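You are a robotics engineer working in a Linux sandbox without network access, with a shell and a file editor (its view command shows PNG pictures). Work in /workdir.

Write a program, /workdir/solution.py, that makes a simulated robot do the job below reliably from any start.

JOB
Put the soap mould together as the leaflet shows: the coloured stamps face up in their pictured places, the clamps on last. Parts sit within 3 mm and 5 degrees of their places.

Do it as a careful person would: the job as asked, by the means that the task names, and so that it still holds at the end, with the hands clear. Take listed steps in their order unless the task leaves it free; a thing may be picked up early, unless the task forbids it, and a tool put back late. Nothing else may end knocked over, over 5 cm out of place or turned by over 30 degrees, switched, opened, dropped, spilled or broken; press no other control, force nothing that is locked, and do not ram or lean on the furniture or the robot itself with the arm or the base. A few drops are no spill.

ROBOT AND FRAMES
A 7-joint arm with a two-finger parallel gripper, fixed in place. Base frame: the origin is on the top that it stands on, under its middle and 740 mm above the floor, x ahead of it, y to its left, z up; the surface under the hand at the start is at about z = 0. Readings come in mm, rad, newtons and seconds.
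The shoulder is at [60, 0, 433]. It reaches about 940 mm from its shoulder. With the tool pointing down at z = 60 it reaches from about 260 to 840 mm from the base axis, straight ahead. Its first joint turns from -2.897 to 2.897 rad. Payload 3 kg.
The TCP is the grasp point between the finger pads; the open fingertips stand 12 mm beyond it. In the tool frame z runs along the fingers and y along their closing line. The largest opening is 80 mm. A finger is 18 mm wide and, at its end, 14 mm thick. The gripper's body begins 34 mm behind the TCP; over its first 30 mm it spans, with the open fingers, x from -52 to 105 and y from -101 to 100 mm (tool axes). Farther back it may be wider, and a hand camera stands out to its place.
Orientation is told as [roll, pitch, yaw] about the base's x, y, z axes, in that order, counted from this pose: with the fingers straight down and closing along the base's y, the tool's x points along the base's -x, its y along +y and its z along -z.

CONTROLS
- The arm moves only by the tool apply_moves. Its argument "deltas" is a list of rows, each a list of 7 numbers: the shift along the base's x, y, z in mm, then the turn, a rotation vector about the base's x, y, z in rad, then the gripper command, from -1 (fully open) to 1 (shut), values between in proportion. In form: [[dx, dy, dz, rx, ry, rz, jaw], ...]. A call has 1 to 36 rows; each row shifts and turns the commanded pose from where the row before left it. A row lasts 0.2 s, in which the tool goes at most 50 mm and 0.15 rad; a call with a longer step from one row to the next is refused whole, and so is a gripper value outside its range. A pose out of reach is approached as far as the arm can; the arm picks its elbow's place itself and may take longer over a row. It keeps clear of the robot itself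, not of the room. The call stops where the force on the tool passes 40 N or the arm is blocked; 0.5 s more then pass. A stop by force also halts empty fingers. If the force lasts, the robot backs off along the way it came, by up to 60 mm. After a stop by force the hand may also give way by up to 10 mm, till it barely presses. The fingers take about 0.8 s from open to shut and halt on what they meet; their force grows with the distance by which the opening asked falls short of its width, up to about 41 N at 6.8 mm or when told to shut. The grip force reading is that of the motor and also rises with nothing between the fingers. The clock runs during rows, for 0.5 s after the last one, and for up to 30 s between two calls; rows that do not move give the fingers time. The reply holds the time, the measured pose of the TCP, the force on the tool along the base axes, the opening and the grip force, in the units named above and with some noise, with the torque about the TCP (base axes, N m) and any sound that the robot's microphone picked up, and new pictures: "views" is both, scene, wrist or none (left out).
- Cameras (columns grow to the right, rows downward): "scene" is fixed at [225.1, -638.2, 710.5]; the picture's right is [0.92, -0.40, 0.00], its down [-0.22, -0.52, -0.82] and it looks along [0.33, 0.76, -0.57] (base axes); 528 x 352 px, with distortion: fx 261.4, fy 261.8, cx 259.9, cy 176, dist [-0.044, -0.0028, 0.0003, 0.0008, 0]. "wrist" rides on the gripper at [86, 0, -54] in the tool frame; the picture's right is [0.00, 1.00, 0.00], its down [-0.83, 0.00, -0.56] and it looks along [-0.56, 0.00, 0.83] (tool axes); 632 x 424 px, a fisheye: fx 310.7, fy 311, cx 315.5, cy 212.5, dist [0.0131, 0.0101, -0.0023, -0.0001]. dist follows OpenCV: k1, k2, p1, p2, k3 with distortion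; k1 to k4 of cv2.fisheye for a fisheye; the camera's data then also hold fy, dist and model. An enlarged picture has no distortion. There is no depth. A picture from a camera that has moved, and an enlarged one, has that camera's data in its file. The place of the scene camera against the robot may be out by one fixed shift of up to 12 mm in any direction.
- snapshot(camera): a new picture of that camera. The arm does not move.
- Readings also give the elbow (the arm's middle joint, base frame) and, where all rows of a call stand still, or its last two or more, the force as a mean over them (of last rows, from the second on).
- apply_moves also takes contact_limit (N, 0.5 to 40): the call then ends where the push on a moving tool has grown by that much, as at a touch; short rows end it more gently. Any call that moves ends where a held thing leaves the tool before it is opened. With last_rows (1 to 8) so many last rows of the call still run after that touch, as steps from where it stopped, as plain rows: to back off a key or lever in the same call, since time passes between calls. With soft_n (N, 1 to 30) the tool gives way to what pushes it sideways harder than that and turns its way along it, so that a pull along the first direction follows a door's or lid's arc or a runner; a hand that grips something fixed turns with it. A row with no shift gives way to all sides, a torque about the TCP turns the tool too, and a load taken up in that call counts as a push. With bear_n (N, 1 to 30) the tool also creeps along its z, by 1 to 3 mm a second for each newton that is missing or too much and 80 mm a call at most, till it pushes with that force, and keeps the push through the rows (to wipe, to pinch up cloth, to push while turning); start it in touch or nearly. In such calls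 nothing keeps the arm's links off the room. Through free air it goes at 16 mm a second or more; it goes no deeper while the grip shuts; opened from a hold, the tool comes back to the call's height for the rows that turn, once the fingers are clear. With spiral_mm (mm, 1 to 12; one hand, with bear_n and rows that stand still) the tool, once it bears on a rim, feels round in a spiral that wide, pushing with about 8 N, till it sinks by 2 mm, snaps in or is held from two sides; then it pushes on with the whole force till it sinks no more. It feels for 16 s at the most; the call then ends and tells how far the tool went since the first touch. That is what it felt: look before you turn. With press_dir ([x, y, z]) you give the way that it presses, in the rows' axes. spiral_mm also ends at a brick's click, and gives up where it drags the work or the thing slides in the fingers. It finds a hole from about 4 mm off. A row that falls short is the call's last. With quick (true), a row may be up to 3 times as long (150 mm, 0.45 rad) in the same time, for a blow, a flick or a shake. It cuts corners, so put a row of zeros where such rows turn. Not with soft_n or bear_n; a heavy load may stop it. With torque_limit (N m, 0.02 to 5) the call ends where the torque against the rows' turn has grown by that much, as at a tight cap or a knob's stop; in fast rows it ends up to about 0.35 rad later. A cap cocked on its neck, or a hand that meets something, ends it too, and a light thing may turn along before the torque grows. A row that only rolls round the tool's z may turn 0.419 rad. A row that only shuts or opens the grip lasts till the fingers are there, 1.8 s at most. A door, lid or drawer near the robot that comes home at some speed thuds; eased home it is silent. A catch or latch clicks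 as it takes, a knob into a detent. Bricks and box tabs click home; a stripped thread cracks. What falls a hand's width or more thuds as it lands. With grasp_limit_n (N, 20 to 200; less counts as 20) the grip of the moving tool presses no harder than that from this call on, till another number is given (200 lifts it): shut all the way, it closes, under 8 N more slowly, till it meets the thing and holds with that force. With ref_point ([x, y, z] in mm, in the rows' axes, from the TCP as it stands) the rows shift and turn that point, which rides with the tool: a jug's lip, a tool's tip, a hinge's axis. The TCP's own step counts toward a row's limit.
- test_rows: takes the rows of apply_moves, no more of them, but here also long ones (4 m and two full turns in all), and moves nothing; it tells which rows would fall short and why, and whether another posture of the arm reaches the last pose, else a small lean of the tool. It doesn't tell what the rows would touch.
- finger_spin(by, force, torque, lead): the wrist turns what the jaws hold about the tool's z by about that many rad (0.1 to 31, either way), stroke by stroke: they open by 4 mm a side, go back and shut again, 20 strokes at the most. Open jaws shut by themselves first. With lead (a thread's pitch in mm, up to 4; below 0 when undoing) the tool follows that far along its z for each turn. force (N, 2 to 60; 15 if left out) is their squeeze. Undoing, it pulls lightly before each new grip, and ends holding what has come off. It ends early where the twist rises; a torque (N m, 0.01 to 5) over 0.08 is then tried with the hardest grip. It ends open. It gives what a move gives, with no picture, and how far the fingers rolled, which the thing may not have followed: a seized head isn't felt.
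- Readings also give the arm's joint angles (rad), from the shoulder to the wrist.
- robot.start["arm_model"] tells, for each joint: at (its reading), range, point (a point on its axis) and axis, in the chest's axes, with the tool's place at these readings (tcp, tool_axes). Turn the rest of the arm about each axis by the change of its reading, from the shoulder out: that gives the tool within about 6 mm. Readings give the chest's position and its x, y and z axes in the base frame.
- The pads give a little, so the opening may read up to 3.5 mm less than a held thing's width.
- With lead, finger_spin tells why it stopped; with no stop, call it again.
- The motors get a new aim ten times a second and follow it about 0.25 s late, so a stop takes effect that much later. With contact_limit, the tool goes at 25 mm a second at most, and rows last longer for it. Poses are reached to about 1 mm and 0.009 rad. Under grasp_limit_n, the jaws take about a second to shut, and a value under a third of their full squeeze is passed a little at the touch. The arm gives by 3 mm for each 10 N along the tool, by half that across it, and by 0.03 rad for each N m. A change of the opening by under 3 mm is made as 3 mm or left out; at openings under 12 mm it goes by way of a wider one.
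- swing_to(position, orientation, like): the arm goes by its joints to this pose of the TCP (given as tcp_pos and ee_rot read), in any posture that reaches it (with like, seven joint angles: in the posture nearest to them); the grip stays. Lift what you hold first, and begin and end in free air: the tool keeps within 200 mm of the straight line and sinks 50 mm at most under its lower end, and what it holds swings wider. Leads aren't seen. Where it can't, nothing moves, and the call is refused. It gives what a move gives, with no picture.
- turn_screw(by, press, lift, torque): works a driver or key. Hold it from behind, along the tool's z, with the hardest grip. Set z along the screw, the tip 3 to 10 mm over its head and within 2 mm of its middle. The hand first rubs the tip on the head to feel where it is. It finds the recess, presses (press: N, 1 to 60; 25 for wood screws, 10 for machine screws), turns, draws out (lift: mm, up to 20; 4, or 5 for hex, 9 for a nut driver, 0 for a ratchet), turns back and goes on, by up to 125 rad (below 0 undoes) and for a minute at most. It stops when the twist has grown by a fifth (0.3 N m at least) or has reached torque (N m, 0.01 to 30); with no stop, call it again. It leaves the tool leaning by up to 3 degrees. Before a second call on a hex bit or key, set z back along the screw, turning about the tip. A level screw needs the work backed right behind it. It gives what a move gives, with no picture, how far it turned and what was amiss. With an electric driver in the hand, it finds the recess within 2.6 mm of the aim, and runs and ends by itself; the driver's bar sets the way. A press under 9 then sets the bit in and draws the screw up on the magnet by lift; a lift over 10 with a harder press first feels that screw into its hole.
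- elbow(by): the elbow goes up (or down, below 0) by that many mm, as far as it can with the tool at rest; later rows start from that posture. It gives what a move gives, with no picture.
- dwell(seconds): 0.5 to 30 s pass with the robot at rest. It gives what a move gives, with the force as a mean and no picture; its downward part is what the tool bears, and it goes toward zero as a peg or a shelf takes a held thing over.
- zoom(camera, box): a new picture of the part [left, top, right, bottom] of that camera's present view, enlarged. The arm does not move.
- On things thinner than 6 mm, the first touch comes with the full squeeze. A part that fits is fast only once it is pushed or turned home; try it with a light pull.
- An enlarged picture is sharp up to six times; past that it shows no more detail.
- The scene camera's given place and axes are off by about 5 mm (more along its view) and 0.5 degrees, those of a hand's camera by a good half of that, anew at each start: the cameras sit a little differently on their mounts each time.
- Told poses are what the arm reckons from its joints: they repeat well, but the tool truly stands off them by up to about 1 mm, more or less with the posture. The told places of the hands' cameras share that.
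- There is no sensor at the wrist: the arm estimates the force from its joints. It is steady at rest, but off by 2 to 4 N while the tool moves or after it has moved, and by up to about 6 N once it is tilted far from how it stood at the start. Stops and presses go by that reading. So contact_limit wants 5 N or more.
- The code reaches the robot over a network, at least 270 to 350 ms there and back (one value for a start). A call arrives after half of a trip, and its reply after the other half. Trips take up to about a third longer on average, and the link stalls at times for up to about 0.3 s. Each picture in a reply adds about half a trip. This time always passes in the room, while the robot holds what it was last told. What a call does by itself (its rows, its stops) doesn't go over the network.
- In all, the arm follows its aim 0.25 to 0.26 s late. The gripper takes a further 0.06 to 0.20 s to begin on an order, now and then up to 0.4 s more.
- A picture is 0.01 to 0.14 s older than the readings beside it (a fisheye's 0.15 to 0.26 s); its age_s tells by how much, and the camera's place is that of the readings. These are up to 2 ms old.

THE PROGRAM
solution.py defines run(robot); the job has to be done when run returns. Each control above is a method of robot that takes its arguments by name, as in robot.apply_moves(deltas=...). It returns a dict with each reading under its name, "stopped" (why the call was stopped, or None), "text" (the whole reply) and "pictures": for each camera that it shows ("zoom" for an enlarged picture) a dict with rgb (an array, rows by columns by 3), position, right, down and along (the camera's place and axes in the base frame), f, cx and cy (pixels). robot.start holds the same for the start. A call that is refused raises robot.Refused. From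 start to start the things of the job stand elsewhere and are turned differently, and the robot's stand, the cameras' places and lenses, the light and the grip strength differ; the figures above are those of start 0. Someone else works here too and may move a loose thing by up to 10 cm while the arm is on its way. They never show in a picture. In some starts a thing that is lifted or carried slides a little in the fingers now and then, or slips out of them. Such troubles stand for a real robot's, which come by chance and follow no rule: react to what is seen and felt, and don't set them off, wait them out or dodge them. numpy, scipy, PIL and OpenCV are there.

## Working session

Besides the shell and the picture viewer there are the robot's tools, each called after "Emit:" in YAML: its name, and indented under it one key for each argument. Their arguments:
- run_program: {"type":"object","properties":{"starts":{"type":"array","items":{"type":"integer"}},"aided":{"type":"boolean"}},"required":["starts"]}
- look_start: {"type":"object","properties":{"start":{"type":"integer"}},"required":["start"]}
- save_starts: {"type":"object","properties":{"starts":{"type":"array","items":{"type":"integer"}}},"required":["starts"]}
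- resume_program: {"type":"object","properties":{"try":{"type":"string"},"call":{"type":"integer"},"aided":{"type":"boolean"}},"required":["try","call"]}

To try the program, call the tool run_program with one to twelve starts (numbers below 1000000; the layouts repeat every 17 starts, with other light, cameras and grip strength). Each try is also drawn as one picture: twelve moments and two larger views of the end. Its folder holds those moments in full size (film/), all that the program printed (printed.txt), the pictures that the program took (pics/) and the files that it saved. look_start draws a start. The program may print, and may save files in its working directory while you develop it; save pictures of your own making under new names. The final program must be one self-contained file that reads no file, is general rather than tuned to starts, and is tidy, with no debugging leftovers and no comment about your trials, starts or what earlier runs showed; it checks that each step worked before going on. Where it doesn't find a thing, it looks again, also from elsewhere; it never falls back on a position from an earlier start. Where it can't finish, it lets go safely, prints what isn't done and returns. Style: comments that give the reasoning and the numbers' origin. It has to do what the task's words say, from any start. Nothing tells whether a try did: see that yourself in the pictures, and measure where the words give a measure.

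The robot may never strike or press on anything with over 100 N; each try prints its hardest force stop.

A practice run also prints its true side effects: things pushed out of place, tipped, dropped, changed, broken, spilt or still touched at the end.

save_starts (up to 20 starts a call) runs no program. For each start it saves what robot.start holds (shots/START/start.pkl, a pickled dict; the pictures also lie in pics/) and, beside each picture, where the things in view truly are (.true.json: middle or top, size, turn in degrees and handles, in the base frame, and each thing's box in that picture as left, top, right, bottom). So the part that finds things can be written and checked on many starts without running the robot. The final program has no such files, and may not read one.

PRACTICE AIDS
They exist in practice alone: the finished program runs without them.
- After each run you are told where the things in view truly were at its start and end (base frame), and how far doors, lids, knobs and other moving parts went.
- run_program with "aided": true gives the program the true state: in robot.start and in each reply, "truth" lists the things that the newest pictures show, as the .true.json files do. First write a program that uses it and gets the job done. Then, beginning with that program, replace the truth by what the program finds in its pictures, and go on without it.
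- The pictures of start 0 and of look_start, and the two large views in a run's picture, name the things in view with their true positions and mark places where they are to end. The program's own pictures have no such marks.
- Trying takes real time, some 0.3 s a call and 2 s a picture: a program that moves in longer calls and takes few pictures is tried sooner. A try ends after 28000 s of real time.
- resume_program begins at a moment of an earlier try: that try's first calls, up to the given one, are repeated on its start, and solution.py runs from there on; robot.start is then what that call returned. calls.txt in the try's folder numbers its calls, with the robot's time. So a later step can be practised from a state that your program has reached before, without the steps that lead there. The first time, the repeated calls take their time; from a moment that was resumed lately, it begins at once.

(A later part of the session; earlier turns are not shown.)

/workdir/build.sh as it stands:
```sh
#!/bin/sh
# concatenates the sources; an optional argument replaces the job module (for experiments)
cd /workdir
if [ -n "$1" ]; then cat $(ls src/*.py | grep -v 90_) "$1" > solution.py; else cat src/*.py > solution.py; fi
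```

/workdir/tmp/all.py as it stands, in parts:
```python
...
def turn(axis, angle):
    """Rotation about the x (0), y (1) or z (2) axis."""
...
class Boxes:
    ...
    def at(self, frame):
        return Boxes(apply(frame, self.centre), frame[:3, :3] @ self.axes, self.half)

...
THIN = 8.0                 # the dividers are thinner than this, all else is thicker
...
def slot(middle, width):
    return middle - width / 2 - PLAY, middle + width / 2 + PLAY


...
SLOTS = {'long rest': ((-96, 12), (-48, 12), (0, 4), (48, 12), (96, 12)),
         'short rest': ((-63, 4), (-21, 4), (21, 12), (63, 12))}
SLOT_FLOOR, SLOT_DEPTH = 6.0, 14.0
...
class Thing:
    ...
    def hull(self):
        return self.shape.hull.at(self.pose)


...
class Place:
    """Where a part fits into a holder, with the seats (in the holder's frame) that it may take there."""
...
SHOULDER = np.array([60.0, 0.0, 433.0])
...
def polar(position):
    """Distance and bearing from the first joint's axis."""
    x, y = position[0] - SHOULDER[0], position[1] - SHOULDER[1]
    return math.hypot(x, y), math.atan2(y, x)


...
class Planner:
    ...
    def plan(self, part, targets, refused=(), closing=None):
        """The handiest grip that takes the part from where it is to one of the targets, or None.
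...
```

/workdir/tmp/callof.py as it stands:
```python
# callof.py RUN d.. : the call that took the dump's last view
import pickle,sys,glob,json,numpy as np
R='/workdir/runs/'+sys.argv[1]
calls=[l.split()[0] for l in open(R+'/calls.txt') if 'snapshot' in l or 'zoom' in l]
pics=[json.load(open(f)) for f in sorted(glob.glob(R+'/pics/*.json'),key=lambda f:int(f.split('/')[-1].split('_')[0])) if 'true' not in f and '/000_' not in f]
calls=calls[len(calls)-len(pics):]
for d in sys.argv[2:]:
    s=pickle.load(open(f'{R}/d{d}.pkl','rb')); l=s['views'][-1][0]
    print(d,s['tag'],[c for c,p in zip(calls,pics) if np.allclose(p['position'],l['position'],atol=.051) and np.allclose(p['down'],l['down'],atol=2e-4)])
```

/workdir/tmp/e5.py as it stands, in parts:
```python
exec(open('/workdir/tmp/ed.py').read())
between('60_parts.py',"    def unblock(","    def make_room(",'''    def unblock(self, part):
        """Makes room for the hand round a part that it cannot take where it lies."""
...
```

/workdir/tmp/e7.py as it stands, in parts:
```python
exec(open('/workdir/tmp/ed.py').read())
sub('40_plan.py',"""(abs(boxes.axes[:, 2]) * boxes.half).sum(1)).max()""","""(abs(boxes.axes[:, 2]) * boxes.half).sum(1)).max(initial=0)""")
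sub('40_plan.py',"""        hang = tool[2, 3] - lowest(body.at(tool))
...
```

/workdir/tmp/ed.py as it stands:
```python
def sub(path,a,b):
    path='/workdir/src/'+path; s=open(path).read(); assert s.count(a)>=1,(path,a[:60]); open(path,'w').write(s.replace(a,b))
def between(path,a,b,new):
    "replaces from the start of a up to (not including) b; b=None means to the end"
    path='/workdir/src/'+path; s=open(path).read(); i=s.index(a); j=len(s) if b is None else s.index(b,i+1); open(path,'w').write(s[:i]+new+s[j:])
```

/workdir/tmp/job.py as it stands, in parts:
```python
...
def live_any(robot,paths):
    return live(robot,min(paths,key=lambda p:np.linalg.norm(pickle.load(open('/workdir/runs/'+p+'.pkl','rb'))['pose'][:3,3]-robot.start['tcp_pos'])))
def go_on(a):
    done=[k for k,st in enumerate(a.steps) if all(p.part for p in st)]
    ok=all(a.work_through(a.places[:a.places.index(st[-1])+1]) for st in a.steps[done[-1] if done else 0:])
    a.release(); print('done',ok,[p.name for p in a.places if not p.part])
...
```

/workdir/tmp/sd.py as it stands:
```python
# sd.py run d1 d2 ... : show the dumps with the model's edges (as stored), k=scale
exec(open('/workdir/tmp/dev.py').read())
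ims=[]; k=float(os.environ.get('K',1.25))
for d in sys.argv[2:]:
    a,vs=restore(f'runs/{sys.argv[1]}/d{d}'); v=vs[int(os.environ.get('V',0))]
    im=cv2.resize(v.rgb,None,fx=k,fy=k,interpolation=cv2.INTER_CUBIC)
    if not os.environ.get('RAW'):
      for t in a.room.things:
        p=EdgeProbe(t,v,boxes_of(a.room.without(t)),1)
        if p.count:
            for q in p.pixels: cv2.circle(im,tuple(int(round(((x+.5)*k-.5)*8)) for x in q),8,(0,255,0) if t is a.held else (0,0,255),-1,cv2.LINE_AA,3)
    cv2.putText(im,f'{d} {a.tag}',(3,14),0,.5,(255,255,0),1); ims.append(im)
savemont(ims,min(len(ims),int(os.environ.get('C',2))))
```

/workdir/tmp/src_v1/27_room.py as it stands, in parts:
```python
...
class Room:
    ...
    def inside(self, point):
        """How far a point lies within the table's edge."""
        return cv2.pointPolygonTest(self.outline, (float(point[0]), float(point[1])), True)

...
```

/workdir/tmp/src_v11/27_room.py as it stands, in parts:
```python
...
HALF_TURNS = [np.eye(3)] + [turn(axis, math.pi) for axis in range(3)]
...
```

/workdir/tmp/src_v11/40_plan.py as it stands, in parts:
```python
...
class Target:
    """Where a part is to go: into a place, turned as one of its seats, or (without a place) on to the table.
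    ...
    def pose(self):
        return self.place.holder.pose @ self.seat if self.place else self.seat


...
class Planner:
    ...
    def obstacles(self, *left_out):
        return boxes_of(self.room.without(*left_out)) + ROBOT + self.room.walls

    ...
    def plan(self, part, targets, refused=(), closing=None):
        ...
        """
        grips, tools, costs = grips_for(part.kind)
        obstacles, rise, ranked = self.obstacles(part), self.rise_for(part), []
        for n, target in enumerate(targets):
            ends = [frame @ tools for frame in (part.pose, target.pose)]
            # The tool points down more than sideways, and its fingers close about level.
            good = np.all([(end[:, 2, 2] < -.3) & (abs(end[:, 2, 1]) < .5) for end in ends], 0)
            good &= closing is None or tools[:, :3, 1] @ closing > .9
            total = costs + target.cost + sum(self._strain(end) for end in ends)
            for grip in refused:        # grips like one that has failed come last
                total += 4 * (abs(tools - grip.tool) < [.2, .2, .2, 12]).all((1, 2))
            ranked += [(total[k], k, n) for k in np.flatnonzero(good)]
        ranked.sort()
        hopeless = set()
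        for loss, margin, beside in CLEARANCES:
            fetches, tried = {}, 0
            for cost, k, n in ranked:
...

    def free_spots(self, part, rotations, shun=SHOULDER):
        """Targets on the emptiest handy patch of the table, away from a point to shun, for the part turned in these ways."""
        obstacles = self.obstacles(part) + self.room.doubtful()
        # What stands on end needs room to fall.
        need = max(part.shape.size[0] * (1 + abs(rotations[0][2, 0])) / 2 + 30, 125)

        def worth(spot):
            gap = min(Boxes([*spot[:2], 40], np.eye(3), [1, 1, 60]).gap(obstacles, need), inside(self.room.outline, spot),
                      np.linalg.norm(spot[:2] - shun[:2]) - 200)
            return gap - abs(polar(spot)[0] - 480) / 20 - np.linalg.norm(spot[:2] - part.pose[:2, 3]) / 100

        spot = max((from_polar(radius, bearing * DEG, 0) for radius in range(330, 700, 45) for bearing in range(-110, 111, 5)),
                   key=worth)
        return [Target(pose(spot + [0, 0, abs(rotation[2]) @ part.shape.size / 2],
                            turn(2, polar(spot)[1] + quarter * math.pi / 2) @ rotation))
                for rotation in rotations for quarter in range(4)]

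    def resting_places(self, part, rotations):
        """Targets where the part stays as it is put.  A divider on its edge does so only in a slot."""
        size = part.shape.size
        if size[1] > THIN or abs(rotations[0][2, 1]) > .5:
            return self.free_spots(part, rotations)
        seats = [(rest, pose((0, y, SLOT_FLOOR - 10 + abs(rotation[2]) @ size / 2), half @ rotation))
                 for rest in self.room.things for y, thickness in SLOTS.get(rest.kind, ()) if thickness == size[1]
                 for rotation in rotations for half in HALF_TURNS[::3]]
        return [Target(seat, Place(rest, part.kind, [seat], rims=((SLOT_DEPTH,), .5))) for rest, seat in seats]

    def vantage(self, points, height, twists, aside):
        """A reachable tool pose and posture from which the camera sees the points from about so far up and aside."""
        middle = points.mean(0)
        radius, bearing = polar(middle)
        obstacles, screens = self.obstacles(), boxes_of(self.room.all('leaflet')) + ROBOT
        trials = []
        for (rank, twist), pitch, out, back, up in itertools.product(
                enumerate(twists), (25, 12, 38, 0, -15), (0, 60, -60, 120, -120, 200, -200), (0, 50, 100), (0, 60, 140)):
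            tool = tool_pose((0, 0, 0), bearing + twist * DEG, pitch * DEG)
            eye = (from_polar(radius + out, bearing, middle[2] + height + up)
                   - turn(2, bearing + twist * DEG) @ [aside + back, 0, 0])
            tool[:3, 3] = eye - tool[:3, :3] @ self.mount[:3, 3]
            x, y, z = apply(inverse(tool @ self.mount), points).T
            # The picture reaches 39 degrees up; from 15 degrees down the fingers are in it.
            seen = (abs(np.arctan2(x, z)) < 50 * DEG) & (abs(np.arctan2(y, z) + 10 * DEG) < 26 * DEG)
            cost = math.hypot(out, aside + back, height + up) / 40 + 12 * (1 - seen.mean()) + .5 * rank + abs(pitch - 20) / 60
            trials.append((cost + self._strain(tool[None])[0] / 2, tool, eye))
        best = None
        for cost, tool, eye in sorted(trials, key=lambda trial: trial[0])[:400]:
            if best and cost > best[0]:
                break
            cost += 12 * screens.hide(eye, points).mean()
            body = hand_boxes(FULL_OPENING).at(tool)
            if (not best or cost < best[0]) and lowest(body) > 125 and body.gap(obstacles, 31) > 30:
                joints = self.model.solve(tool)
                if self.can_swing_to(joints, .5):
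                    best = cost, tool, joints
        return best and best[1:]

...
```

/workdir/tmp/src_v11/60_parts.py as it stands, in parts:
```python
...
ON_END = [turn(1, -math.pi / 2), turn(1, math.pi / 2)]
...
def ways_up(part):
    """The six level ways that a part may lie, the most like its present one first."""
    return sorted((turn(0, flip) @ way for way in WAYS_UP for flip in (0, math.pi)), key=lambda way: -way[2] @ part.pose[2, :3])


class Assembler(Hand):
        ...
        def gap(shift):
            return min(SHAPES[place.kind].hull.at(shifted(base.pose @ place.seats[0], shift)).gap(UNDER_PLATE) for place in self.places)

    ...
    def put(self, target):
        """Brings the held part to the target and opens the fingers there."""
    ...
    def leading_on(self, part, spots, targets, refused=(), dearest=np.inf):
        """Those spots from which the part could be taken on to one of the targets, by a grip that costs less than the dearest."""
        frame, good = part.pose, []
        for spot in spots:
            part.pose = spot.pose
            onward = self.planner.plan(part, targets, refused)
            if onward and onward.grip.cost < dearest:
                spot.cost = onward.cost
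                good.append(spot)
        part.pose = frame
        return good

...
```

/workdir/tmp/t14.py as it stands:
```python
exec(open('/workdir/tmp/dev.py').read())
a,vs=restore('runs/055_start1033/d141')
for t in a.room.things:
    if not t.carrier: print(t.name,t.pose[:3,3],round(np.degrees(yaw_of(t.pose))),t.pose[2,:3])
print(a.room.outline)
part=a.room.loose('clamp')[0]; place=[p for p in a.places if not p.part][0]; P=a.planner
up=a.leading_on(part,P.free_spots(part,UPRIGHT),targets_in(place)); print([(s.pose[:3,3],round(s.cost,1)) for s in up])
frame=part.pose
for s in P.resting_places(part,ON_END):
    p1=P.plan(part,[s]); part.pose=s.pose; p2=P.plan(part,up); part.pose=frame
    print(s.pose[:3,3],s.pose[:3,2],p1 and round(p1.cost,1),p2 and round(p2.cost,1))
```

```bash
cd /workdir && grep -n "def parts_in" -A8 src/27_room.py && grep -n "def doubtful" -A8 src/27_room.py && cat > tmp/e1.py <<'EOF'
exec(open('/workdir/tmp/ed.py').read())
between('40_plan.py','    def resting_places','    def vantage','''    def resting_places(self, part, rotations):
        """Targets where the part stays as it is put.

        A divider on its edge does so only in a slot.  A side or clamp on its end topples from 3 degrees, so it is far safer in one.
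        """
        size, up = part.shape.size, abs(rotations[0][2])
        thin, tall = size[1] < THIN and up[1] < .5, up @ size > 200
        seats = [(rest, pose((0, y, SLOT_FLOOR - 10 + up @ size / 2), half @ rotation))
                 for rest in self.room.things for y, thickness in SLOTS.get(rest.kind, ()) if thickness == size[1] and (thin or tall)
                 for rotation in rotations for half in HALF_TURNS[::3]]
        targets = [Target(seat, Place(rest, part.kind, [seat], rims=((SLOT_DEPTH,), .5))) for rest, seat in seats
                   if part.shape.hull.at(rest.pose @ seat).gap(self.obstacles(part, rest), 9) > 8]
        return targets + ([] if thin else self.free_spots(part, rotations, cost=10 * tall))

''')
sub('40_plan.py','def free_spots(self, part, rotations, shun=SHOULDER):','def free_spots(self, part, rotations, shun=SHOULDER, cost=0):')
sub('40_plan.py','''turn(2, polar(spot)[1] + quarter * math.pi / 2) @ rotation))
''','''turn(2, polar(spot)[1] + quarter * math.pi / 2) @ rotation), cost=cost)
''')
sub('40_plan.py','''        # What stands on end needs room to fall.
''','''        # What stands on end needs room to fall, and most of all towards the table's edge.
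''')
sub('40_plan.py','''.gap(obstacles, need), inside(self.room.outline, spot),
                      np.linalg.norm(spot[:2] - shun[:2]) - 200)''','''.gap(obstacles, need),
                      2 * inside(self.room.outline, spot) - need, np.linalg.norm(spot[:2] - shun[:2]) - 200)''')
sub('40_plan.py','''            total = costs + target.cost''','''            if target.place and abs(target.pose[2, 0]) > .5:        # the camera has to look down past a part on end to see its slot
                good &= (ends[1] @ self.mount)[:, 2, 2] < -.7
            total = costs + target.cost''')
sub('60_parts.py','spot.cost = onward.cost','spot.cost += onward.cost')
EOF
python3 tmp/e1.py && ./build.sh && time python3 tmp/t14.py
```

```text
107:    def parts_in(self, hull):
108-        """The loose parts that are supposed to be in this space."""
109-        return [thing for thing in self.things if thing.kind in RIMS and not thing.carrier and thing.hull.gap(hull, 0) < -3]
110-
111-    def lacks(self, kinds, colour):
112-        return any(len(self.all(kind, colour)) < COUNT[kind] for kind in kinds)
113-
114-    def doubtful(self):
115-        """Where something may lie although it was not seen there."""
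114:    def doubtful(self):
115-        """Where something may lie although it was not seen there."""
116-        return self.unseen + boxes_of(thing for thing in self.forgotten if self.lacks([thing.kind], thing.colour))
117-
118-    def sketch(self, views):
119-        sketches = [Sketch(view) for view in views]
120-        for sketch in sketches:
121-            sketch.draw(self.outline, self.things)
122-        return sketches
base [ 549.23 -133.21   11.64] 180 [0. 0. 1.]
leaflet [ 553.39 -475.81  130.3 ] -178 [ 0.   -0.52  0.85]
short rest [ 250.   -305.15   10.25] 178 [-0.  0.  1.]
long rest [ 902.35 -147.79   10.46] 164 [-0.  0.  1.]
clamp [510.54 120.79   7.1 ] 15 [-0.01  1.    0.04]
[[-146. -620.]
 [1156. -620.]
 [1156.  262.]
 [-146.  262.]]
[(array([509.16, 120.35,  14.  ]), np.float64(2.5)), (array([509.16, 120.35,  14.  ]), np.float64(2.5)), (array([509.16, 120.35,  14.  ]), np.float64(2.5)), (array([509.16, 120.35,  14.  ]), np.float64(2.5))]
[ 249.04 -326.01  110.27] [ 1.   -0.03  0.  ] 6.3 7.7
[ 249.04 -326.01  110.27] [-1.    0.03 -0.  ] 9.6 7.7
[ 249.04 -326.01  110.27] [-1.    0.03 -0.  ] None 7.7
[ 249.04 -326.01  110.27] [ 1.   -0.03  0.  ] 11.4 7.7
[ 247.59 -367.99  110.32] [ 1.   -0.03  0.  ] None 7.7
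[ 247.59 -367.99  110.32] [-1.    0.03 -0.  ] 8.8 7.7
[ 247.59 -367.99  110.32] [-1.    0.03 -0.  ] None 7.7
[ 247.59 -367.99  110.32] [ 1.   -0.03  0.  ] 10.6 7.7
[927.77 -55.21 110.46] [ 0.96 -0.27  0.  ] None None
[927.77 -55.21 110.46] [-0.96  0.27 -0.  ] None 7.8
[927.77 -55.21 110.46] [-0.96  0.27 -0.  ] None 7.8
[927.77 -55.21 110.46] [ 0.96 -0.27  0.  ] None None
[ 914.91 -101.45  110.46] [ 0.96 -0.27  0.  ] None None
[ 914.91 -101.45  110.46] [-0.96  0.27 -0.  ] None 7.8
[ 914.91 -101.45  110.46] [-0.96  0.27 -0.  ] None 7.8
[ 914.91 -101.45  110.46] [ 0.96 -0.27  0.  ] None None
[ 889.2  -193.95  110.47] [ 0.96 -0.27  0.  ] None None
[ 889.2  -193.95  110.47] [-0.96  0.27 -0.  ] None 7.8
[ 889.2  -193.95  110.47] [-0.96  0.27 -0.  ] None 7.8
[ 889.2  -193.95  110.47] [ 0.96 -0.27  0.  ] None None
[ 876.35 -240.19  110.47] [ 0.96 -0.27  0.  ] None None
[ 876.35 -240.19  110.47] [-0.96  0.27 -0.  ] None 7.8
[ 876.35 -240.19  110.47] [-0.96  0.27 -0.  ] None 7.8
[ 876.35 -240.19  110.47] [ 0.96 -0.27  0.  ] None None
[  60. -420.  104.] [-0.  1.  0.] 16.4 None
[  60. -420.  104.] [-1.  0.  0.] None 7.7
[  60. -420.  104.] [-0. -1.  0.] 16.4 None
[  60. -420.  104.] [ 1. -0.  0.] None 7.7
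[  60. -420.  104.] [ 0. -1.  0.] 17.9 None
[  60. -420.  104.] [1. 0. 0.] None 7.7
[  60. -420.  104.] [0. 1. 0.] 17.9 None
[  60. -420.  104.] [-1.  0.  0.] None 7.7
real	1m16.854s
user	1m16.159s
sys	0m0.121s
```

```bash
cd /workdir && cat > tmp/e2.py <<'EOF'
exec(open('/workdir/tmp/ed.py').read())
between('60_parts.py','''        return (planner.plan(part, upright, refused) or plan
''','    def advance','''        on_end = planner.resting_places(part, ON_END)
        elsewhere = [spot for spot in planner.resting_places(part, ways_up(part)[:1])
                     if np.linalg.norm(spot.pose[:3, 3] - part.pose[:3, 3]) > 100]
        return (planner.plan(part, upright, refused) or plan
                or planner.plan(part, self.leading_on(part, on_end, upright, refused), refused)
                or planner.plan(part, elsewhere, refused)
                or planner.plan(part, on_end * (abs(part.pose[2, 0]) < .5), refused))

''')
EOF
python3 tmp/e2.py && sed -i 's/planner.plan(part, on_end \* (abs(part.pose\[2, 0\]) < .5), refused))/planner.plan(part, on_end if abs(part.pose[2, 0]) < .5 else [], refused))/' src/60_parts.py && ./build.sh && grep -n "INJECT\|^side\|plan \|Trouble\|slipped\|^end" runs/055_start1029/log.txt | head -40; cat tmp/job.py | tail -12; ls runs | tail -14; grep -n "def DUMP" -A16 src/95_debug.py
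```

```text
6:  plan 4.3 seat [-2.1  0.  13.9] lean 20 bite 6
22:  plan 7.8 aside [ 0.  -2.1  9.9] lean 20 bite 10
29:  plan 3.2 seat [ 0.   0.  11.5] lean 2 bite 6
54:  plan 8.2 aside [-12.1   0.   13.9] lean 20 bite 6
61:  plan 3.2 seat [ 0.   0.  11.5] lean 1 bite 6
82:  plan 5.2 seat [ 2.1  0.  13.9] lean 20 bite 6
98:  plan 4.1 seat [ 0.   1.  12.9] lean 10 bite 6
114:  plan 3.2 seat [ 0.   0.  11.5] lean 0 bite 6
135:side t=610
141:  plan 4.1 aside [-37.1   0.   21.4] lean 20 bite 20
148:  plan 1.0 seat [ 0.  0. 19.] lean 1 bite 20
151:  INJECT side [301.2 344.5  91.4]
152:!! side: the side slipped out
155:  plan 4.3 seat [ 2.1  0.  21.4] lean 20 bite 20
203:side t=845
206:  plan 12.9 aside [-3.  10.9  0. ] lean 30 bite 10
214:  plan 12.9 aside [ 3.  10.9  0. ] lean 30 bite 10
    a.measure_held(a.look()); note('start')
    target=min(a.planner.resting_places(part,ON_END),key=lambda t:np.linalg.norm(t.pose[:3,:3]-part.pose[:3,:3]))
    LOG(target.pose[:3,3],part.pose[:3,3],arm.pose[:3,:3])
    a.bring(target); note('brought')
    tool=target.pose@inverse(part.local); LOG('tool',tool[:3,3])
    arm.move(shifted(tool,[0,0,3]),step=2.5,contact_limit=TOUCH); note('3 above')
    a.feel_down(shifted(tool,[0,0,-10])); note('felt')
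    a.let_go(); note('open')
    robot.dwell(seconds=1); note('dwell')
    arm.move(shifted(arm.aim,[0,0,a.way.poses[1][2,3]-arm.aim[2,3]]),step=9); note('rise')
    a.withdraw(); note('out')
    arm.set_opening(80); note('wide')
053_start1031
053_start1032
053_start1035
054_start1035
055_start1022
055_start1025
055_start1026
055_start1027
055_start1029
055_start1030
055_start1033
055_start1034
055_start1036
056_start1029
21:def DUMP(tag,a,*views):
22-    T=a.room.things; _D[0]+=1
23-    pickle.dump(dict(tag=tag,things=[(t.kind,t.colour,t.pose,None if t.carrier is None else 'base' if t.carrier is a.base else 'arm') for t in T],
24-        places=[T.index(p.part) if p.part in T else -1 for p in a.places],offset=a.camera.offset,table=a.camera.table,pose=a.arm.pose,aim=a.arm.aim,way=a.way and vars(a.way),width=a.arm.width,
25-        joints=a.arm.joints,grip=a.grip and dict(vars(a.grip)),outline=a.room.outline,walls=vars(a.room.walls),start={k:v for k,v in a.robot.start.items() if k!='pictures'},mount=a.planner.mount,
26-        views=[({**v.lens,'rgb':cv2.imencode('.png',v.rgb)[1]},vars(v.screen)) for v in views]),open(f'd{_D[0]}.pkl','wb'))
27-    open('log.txt','a').write(f'[d{_D[0]}]')
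28-_T=[None]
29-def NOTE(r):
30-    if r.get('truth') and r.get('pictures'): _T[0]=r['truth']
31-    if 'thud' in r.get('text','') or r.get('sound'): LOG('  SOUND',r.get('sound'),r['t'])
32-    if r.get('stopped') and 'as much as was asked' not in r['stopped']: LOG('  STOP',r['stopped'][:90],np.array(r['tcp_pos']))
33-    return r
34-def TRUE(a,part):
35-    c=[t for t in _T[0] or [] if part.name.split()[0] in t['name'].replace('mould ','').replace('dark ','') or part.kind in t['name'] and not part.colour]
36-    if c:
37-        t=min(c,key=lambda t:np.linalg.norm(t['centre']-part.pose[:3,3])); d=(t['centre']-part.pose[:3,3])@part.pose[:3,:3]
```

```bash
cd /workdir && sed -n 200,222p runs/055_start1029/log.txt | cut -c1-170; for d in 73 74 75 76; do python3 tmp/callof.py 055_start1029 $d; done; grep -n "clamp" runs/055_start1033/log.txt | head -12 | cut -c1-150
```

```text
    true-est [ 0.  -0.1  0.5] tilt 1 est 0.2
[m41]  try (1.3, 0, -1.3) above 1.2/4.2 beside 1.2 [-0.3 -0.9  0.9 -0.  -0.1  0.1] None [-0.8, 2.1, 1.5]
[d73][m42]  sight side 0.78 0.6 
side t=845
[d74]  inspect 0.62 [317.8 368.8   6.6] up [-0.  1.  0.] [-0.4  0.9  0.5  0.   0.1 -0.4]
    true-est [ 0.7 -0.6 -0.3] tilt 90 est 90.0
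  plan 12.9 aside [-3.  10.9  0. ] lean 30 bite 10
[d75]  near 0.70 [-0.3 -0.8 -0.2 -0.1  0.   0. ]
  width 53.8
[d76]  held 0.79 [-0.  -0.4  0.7 -0.6  0.1  0.1]
    true-est [ 0.7  0.3 -0.7] tilt 90 est 90.0
[d77]!! side: the side is not where it was
[d78]  inspect 0.69 [230.7 245.1   6. ] up [0. 1. 0.] [ 0.5 -0.7 -0.5 -0.1 -0.2  0.1]
    true-est [ 0.1 -0.   0.3] tilt 90 est 89.8
  plan 12.9 aside [ 3.  10.9  0. ] lean 30 bite 10
[d79]  near 0.76 [-0.  -0.2  0.  -0.   0.1 -0.1]
  width 53.8
  refused 7 [ 0.9  0.3  0.1  2.4 -0.   0.9  0. ] [ 0.4  0.   0.1  2.4  0.9  1.4 -2.5] [272.3 305.2 175.4] [309.8 337.8 347.1]
[d80]  held 0.76 [ 0.6 -0.4  0.1  0.  -0.   0.1]
    true-est [ 0.2 -0.1  0.2] tilt 90 est 89.8
  SOUND None 976.8
[d81]!! side: the side is not where it was
[d82][d83][d84][d85][d86][d87][d88][d89][d90][d91][d92][d93][d94][d95][d96]!! side: no side is to be seen
73 confirm ['384']
74 examine ['390']
75 near ['393']
76 held ['400']
346:clamp t=1422
365:[d129][m76]  sight clamp 0.80 0.7 
366:clamp t=1487
372:  INJECT clamp [ 749.  -336.7  110.8]
374:!! clamp: the clamp slipped out
377:  shove clamp [ 751.2 -366.7   15.4] [ 747.8 -328.9   15.4] [ 0.  -0.3 -1. ]
477:!! Not done: clamp
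```

```bash
cd /workdir && python3 tmp/callof.py 055_start1033 141; { cat tmp/live.py; cat <<'EOF'
def run(robot):
    a=live_any(robot,['055_start1029/d74','055_start1033/d141'])
    go_on(a)
EOF
} > tmp/job.py && ./build.sh tmp/job.py
```

```text
141 near ['742']
```

Emit:
resume_program:
  try: "055_start1029"
  call: 390
  aided: true

```text
start 1029: the program ran to its end; ended at 1592 s after 316 calls; force stops 0; side effects: none; picture: runs/057_start1029/film.png
truly, at the start (base frame, mm): pink soap stamp middle [238.0, -127.0, 6.0], turned -153.0 degrees; orange soap stamp middle [263.0, 12.0, 6.0], turned -167.0 degrees; yellow soap stamp middle [527.0, -283.0, 6.0], turned -101.0 degrees; green soap stamp middle [188.0, -187.0, 6.0], turned -82.0 degrees; purple soap stamp middle [350.0, -39.0, 6.0], turned -132.0 degrees; blue soap stamp middle [492.0, -161.0, 6.0], turned 37.0 degrees; dark mould clamp middle [588.0, 461.0, 14.0], turned -137.0 degrees; dark mould clamp middle [689.0, 270.0, 20.0], turned -110.0 degrees; long divider middle [734.0, 254.0, 29.0], turned -110.0 degrees; mould side middle [779.0, 237.0, 33.0], turned -110.0 degrees; mould side middle [824.0, 221.0, 33.0], turned 70.0 degrees; short divider middle [329.0, -166.0, 29.0], turned -135.0 degrees; short divider middle [359.0, -196.0, 29.0], turned -135.0 degrees; mould end middle [584.0, 2.0, 23.0], turned 68.0 degrees; mould end middle [418.0, -255.0, 29.0], turned -135.0 degrees; slotted rest middle [373.0, -211.0, 10.0], turned -135.0 degrees
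truly, at the end (base frame, mm): pink soap stamp middle [518.0, 127.0, 26.0], turned -135.0 degrees; orange soap stamp middle [477.0, 88.0, 26.0], turned 45.0 degrees; yellow soap stamp middle [438.0, 48.0, 26.0], turned -135.0 degrees; green soap stamp middle [464.0, 181.0, 26.0], turned -135.0 degrees; purple soap stamp middle [424.0, 142.0, 26.0], turned -135.0 degrees; blue soap stamp middle [385.0, 102.0, 26.0], turned -135.0 degrees; dark mould clamp middle [528.0, 192.0, 62.0], turned -45.0 degrees; dark mould clamp middle [374.0, 38.0, 62.0], turned -45.0 degrees; long divider middle [451.0, 114.0, 47.0], turned -135.0 degrees; mould side middle [508.0, 59.0, 43.0], turned 45.0 degrees; mould side middle [394.0, 171.0, 43.0], turned -135.0 degrees; short divider middle [431.0, 95.0, 47.0], turned -45.0 degrees; short divider middle [471.0, 134.0, 47.0], turned -45.0 degrees; mould end middle [389.0, 53.0, 47.0], turned -45.0 degrees; mould end middle [513.0, 177.0, 47.0], turned 135.0 degrees; soap mould base middle [449.0, 117.0, 12.0], turned -135.0 degrees
side: stopped in row 8: the force on the tool changed by as much as was asked; the commanded pose now lies on 
done True []
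```

Emit:
resume_program:
  try: "055_start1033"
  call: 742
  aided: true

```text
start 1033: the program ran to its end; ended at 2013 s after 88 calls; force stops 0; side effects: none; picture: runs/058_start1033/film.png
truly, at the start (base frame, mm): pink soap stamp middle [261.0, -51.0, 6.0], turned 9.0 degrees; orange soap stamp middle [358.0, -139.0, 6.0], turned -129.0 degrees; yellow soap stamp middle [495.0, -343.0, 6.0], turned 38.0 degrees; green soap stamp middle [97.0, -300.0, 6.0], turned 79.0 degrees; purple soap stamp middle [388.0, -334.0, 6.0], turned -55.0 degrees; blue soap stamp middle [113.0, -197.0, 6.0], turned 14.0 degrees; dark mould clamp middle [696.0, 100.0, 14.0], turned -65.0 degrees; dark mould clamp middle [750.0, -337.0, 14.0], turned -170.0 degrees; long divider middle [903.0, -147.0, 29.0], turned 165.0 degrees; mould side middle [890.0, -193.0, 33.0], turned 165.0 degrees; mould side middle [878.0, -240.0, 33.0], turned -15.0 degrees; short divider middle [252.0, -243.0, 29.0], turned 178.0 degrees; short divider middle [250.0, -285.0, 29.0], turned 178.0 degrees; mould end middle [249.0, -327.0, 29.0], turned 178.0 degrees; mould end middle [208.0, -494.0, 23.0], turned -137.0 degrees; soap mould base middle [550.0, -134.0, 12.0], turned 180.0 degrees
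truly, at the end (base frame, mm): pink soap stamp middle [606.0, -176.0, 26.0], turned 180.0 degrees; orange soap stamp middle [550.0, -176.0, 26.0], turned 180.0 degrees; yellow soap stamp middle [494.0, -176.0, 26.0], turned -180.0 degrees; green soap stamp middle [606.0, -100.0, 26.0], turned 180.0 degrees; purple soap stamp middle [550.0, -100.0, 26.0], turned 180.0 degrees; blue soap stamp middle [494.0, -100.0, 26.0], turned 0.0 degrees; dark mould clamp middle [658.0, -138.0, 62.0], turned -90.0 degrees; dark mould clamp middle [441.0, -137.0, 62.0], turned -90.0 degrees; long divider middle [550.0, -138.0, 47.0], turned -180.0 degrees; mould side middle [549.0, -58.0, 43.0], turned 180.0 degrees; mould side middle [550.0, -218.0, 43.0], turned 0.0 degrees; short divider middle [522.0, -137.0, 47.0], turned 90.0 degrees; short divider middle [578.0, -138.0, 47.0], turned -90.0 degrees; mould end middle [462.0, -137.0, 47.0], turned -90.0 degrees; mould end middle [638.0, -137.0, 47.0], turned 90.0 degrees; soap mould base middle [550.0, -134.0, 12.0], turned 180.0 degrees
clamp: the clamp is not where it was
clamp: the clamp is not where it was
done True []
```

```bash
cd /workdir; cp -r src tmp/src_v12; head -60 runs/057_start1029/log.txt | cut -c1-170; echo; cut -c1-170 runs/058_start1033/log.txt | head -50
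```

```text
  locate 0.79 0 0 [-0.4  0.1 -0.3 -0.  -0.  -0.1]
[m2]  locate 0.76 0 0 [ 0.1 -0.2  0.  -0.  -0.1  0. ]
[d1]  sight pink stamp 0.86 0.6 
  sight orange stamp 0.77 0.5 
  sight yellow stamp 0.80 0.4 
  sight green stamp 0.89 0.6 
  sight purple stamp 0.90 0.3 
  sight blue stamp 0.81 0.6 
  sight side 0.72 1.0 
side t=864
[d2][d3]  inspect 0.64 [317.4 368.5   6.1] up [-0.  1.  0.] [ 1.3 -0.1 -0.9 -0.1  0.3 -0.2]
    true-est [ 0.6 -0.1  0.2] tilt 90 est 90.0
  plan 14.9 aside [-22.1  10.4   0. ] lean 20 bite 10
[d4]  near 0.83 [-0.1  0.3  0.1 -0.1 -0.2  0.1]
  width 53.8
[d5]  held 0.83 [-0.4 -0.5 -0.  -0.1  0.  -0. ]
    true-est [ 0.3 -0.3 -0.2] tilt 91 est 89.2
[m3]  locate 0.68 0 0 [ 0.1 -0.4 -1.5 -0.2 -0.4 -0.2]
[d6]  held 0.82 [-0.   0.4 -0.1  0.1  0.1 -0. ]
    true-est [ 0.4 -0.6  0.1] tilt 90 est 89.8
[m4]  try (0.8, 0, 0) above 19.9/inf beside 0.9 [-19.8  -0.2  -0.4  -0.1   0.2   0.1] None [-2.7, 0.3, -0.3]
[d7]  held 0.83 [ 0.  -0.  -0.2  0.  -0.1  0.3]
    true-est [ 0.3 -0.3 -0.5] tilt 90 est 89.8
[m5]  try (0.8, 0, 0) above 6.0/10.2 beside 0.5 [-5.9 -0.4 -0.9  0.  -0.2  0.2] None [-3.8, 1.4, 0.7]
[d8]  held 0.84 [ 0.   0.2  0.2 -0.   0.   0. ]
    true-est [-0.1 -0.3 -0.1] tilt 90 est 89.8
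[m6]  try (0.8, 0, 0) above 0.5/4.5 beside 0.5 [-0.4 -0.4  0.1 -0.1 -0.2  0.2] None [-2.3, 1.3, 1.0]
[d9]  inspect 0.39 [ 380.4 -217.5  143.6] up [-1.   0.1  0. ] [-10.1 -10.3  -0.7   0.1  -0.1   5.2]
    true-est [10.5 -0.9 -0.8] tilt 90 est 89.9
  plan 5.9 aside [-3.   0.  21.9] lean 60 bite 20
!! side: stopped in row 8: the force on the tool changed by as much as was asked; the commanded pose now lies on the row's line, as far along as the tool got
[d10]  inspect 0.54 [ 380.9 -218.   132.9] up [-1.   0.1  0. ] [10.7 -0.2 -0.  -0.3  0.  -0.1]
    true-est [-0.2 -0.7 -0.8] tilt 90 est 89.9
  plan 5.9 aside [-121.9    0.     3. ] lean 30 bite 20
[d11]  near 0.81 [-0.2 -0.3 -0.6  0.1 -0.   0. ]
  width 12.2
[d12]  held 0.82 [-0.2 -0.7 -0.1  0.1  0.3  0. ]
    true-est [ 0.4  0.1 -0.1] tilt 0 est 0.4
[d13]  inspect 0.68 [301.1 344.2  27. ] up [-0.  0.  1.] [ 0.   0.2  0.   1.1  0.2 -0.1]
    true-est [ 0.1 -0.2 -0. ] tilt 0 est 1.1
  plan 1.0 seat [ 0.  0. 19.] lean 1 bite 20
[d14]  near 0.79 [-0.  -0.   0.2 -0.  -0.1 -0. ]
  width 12.2
[d15]  held 0.83 [-0.2 -0.6  0.1 -0.1 -0.1 -0.2]
    true-est [ 0.5 -0.5  0. ] tilt 0 est 0.2
[m7]  locate 0.76 0 0 [-0.6 -0.  -0.1  0.1  0.2 -0.1]
[d16]  held 0.89 [ 0.1  0.5 -0.  -0.  -0.   0.1]
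    true-est [-0.1  0.1  0.2] tilt 0 est 0.1
[m8]  try (0.8, 0, 0) above 15.7/inf beside 0.2 [-0.1  0.1 15.1  0.  -0.3  0.1] None [-0.8, -0.4, 1.2]
[d17]  held 0.89 [-0.1 -0.3 -0.5  0.1 -0.3  0.1]
    true-est [ 0.2 -0.7 -0.1] tilt 0 est 0.1
[m9]  try (0.8, 0, 0) above 0.7/4.2 beside 0.7 [ 0.5  0.2  0.5  0.  -0.1  0.1] None [-0.7, 0.5, 1.1]
[d18][m10]  sight side 0.85 0.7 
[m11]  locate 0.71 0 0 [ 0.1  0.1 -0.3 -0.  -0.1  0.1]
[m12]  locate 0.75 0 0 [ 0.2 -0.2  0.1  0.  -0.1 -0. ]
[d19]  sight pink stamp 0.87 0.6 
  sight orange stamp 0.75 0.5 
  sight yellow stamp 0.78 0.4 
  sight green stamp 0.89 0.6 
  sight purple stamp 0.90 0.4 

  locate 0.69 0 0 [-0.3  1.3 -0.4 -0.1  0.1 -0.1]
[m2]  locate 0.66 0 0 [-0.3 -0.5  0.4  0.2  0.1  0.1]
[d1]  sight side 0.69 0.6 
  sight side 0.71 0.4 
  sight end 0.71 0.6 
  sight end 0.58 0.4 
  sight long divider 0.82 0.6 
  sight short divider 0.83 0.2 
  sight short divider 0.84 0.7 
  sight clamp 0.86 0.9 
clamp t=1792
[d2]  inspect 0.66 [510.6 120.7   7.1] up [ 0. -1.  0.] [   0.    -0.1    0.1    0.1   -0.1 -180. ]
    true-est [ 0.5  1.  -0.5] tilt 90 est 87.5
  plan 14.0 aside [-13.  -10.9   0. ] lean 31 bite 10
[d3]  near 0.80 [ 1.5  0.4  0.  -0.1  0.   0.5]
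  width 27.3
[d4]  held 0.75 [-0.8  0.9  0.2 -0.8  0.1  0.4]
    true-est [-0.9  0.1  0.2] tilt 90 est 89.9
[m3]  locate 0.60 0 0 [ 0.2 -0.3 -0.4 -0.1 -0.1  0.1]
[d5]  held 0.74 [ 0.1 -0.3  0.2 -0.9 -0.   0.1]
    true-est [-0.2  0.  -0.6] tilt 90 est 89.9
[m4]  try (0.8, 0, 0) above 21.1/inf beside 0.8 [-21.1   0.1   0.3  -1.2  -0.1  -0.1] None [-0.6, 0.8, -0.1]
[d6]  held 0.74 [ 0.1  0.  -0.2 -0.4  0.  -0.1]
    true-est [-0.4 -0.3 -0.5] tilt 90 est 90.0
[m5]  try (0.8, 0, 0) above 5.7/10.2 beside 0.9 [-5.7  0.8 -0.8 -0.4 -0.  -0.2] None [-1.4, -0.5, -0.1]
[d7]  held 0.74 [-0.2  0.3 -0.  -0.1  0.   0. ]
    true-est [-0.7 -0.5 -0.3] tilt 90 est 90.0
[m6]  try (0.8, 0, 0) above 0.4/4.5 beside 0.3 [-0.4 -0.   0.1 -0.1 -0.  -0.2] None [-1.2, -0.7, -0.2]
[d8]!! clamp: the clamp is not where it was
[d9]  gone short rest [ 248.7 -305.9    9.7]
[d10]!! clamp: the clamp is not where it was
[d11][d12]  gone short rest [ 237.4 -288.3   10.9]
[d13]  inspect 0.43 [ 118.8 -285.4   17.5] up [ 0. -0.  1.] [  5.5  -1.8  -2.3   1.7   8.  179.5]
    true-est [ 0.3 -0.5  0.5] tilt 2 est 2.5
  plan 3.9 seat [-21.    0.   17.4] lean 12 bite 10
[d14]  near 0.70 [-0.1 -0.6  0.5  0.1  0.1  0. ]
  width 11.4
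[d15]  held 0.79 [ 0.4  0.8  0.2  0.3 -0.4  0. ]
    true-est [-0.4 -0.5 -0.3] tilt 1 est 0.4
[m7]  locate 0.74 0 0 [ 0.8 -0.1  0.2  0.1 -0.   0.1]
[d16]  held 0.81 [ 0.2 -0.3  0.2  0.4 -0.   0.1]
    true-est [-0.9 -0.6 -0.7] tilt 1 est 0.4
[m8]  try (0.8, 0, 0) above 28.8/inf beside 0.4 [-0.1 -0.1 28.6  0.5  0.1  0.2] None [0.9, -1.8, 0.2]
[d17]  held 0.80 [-0.3 -0.   0.5  0.1 -0.  -0.1]
    true-est [-0.9 -0.2 -1.2] tilt 0 est 0.0
[m9]  try (0.8, 0, 0) above 15.1/18.2 beside 0.9 [-0.2 -0.4 15.   0.1 -0.1 -0.3] None [-0.6, -0.6, 0.3]
[d18]  held 0.80 [-0.  -0.3 -0.3 -0.1  0.1  0. ]
    true-est [-0.2  0.2 -0.5] tilt 1 est 0.2
[m10]  try (0.8, 0, 0) above 5.4/8.5 beside 0.7 [0.4 0.4 5.3 0.  0.1 0.1] None [1.2, 0.7, 0.0]
[d19][m11]  sight clamp 0.78 0.9 
```

```bash
cd /workdir && python3 tmp/sd.py 058_start1033 7 8 9 10 && grep -n "rest" runs/058_start1033/printed.txt | head; sed -n 15,50p runs/058_start1033/calls.txt | cut -c1-200
```

```text
15 21.9 s snapshot
16 24.8 s swing_to
17 25.1 s snapshot
18 27.5 s swing_to
19 27.9 s snapshot
20 30.9 s swing_to
21 31.3 s snapshot
22 33.5 s swing_to
23 33.9 s snapshot
24 43.2 s swing_to
25 43.6 s snapshot
26 47.0 s swing_to
27 47.3 s snapshot
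28 59.8 s swing_to
29 60.1 s snapshot
30 62.8 s swing_to
31 63.2 s snapshot
32 74.8 s swing_to
33 75.2 s snapshot
34 77.8 s swing_to
35 78.2 s snapshot
36 88.3 s swing_to
37 88.8 s snapshot
38 92.8 s swing_to
39 93.2 s snapshot
40 98.1 s swing_to
41 98.4 s snapshot
42 100.8 s swing_to
43 101.2 s snapshot
44 103.6 s swing_to
45 104.0 s snapshot
46 108.2 s swing_to
47 108.6 s snapshot
48 138.1 s apply_moves
49 143.4 s swing_to
50 143.7 s snapshot
```

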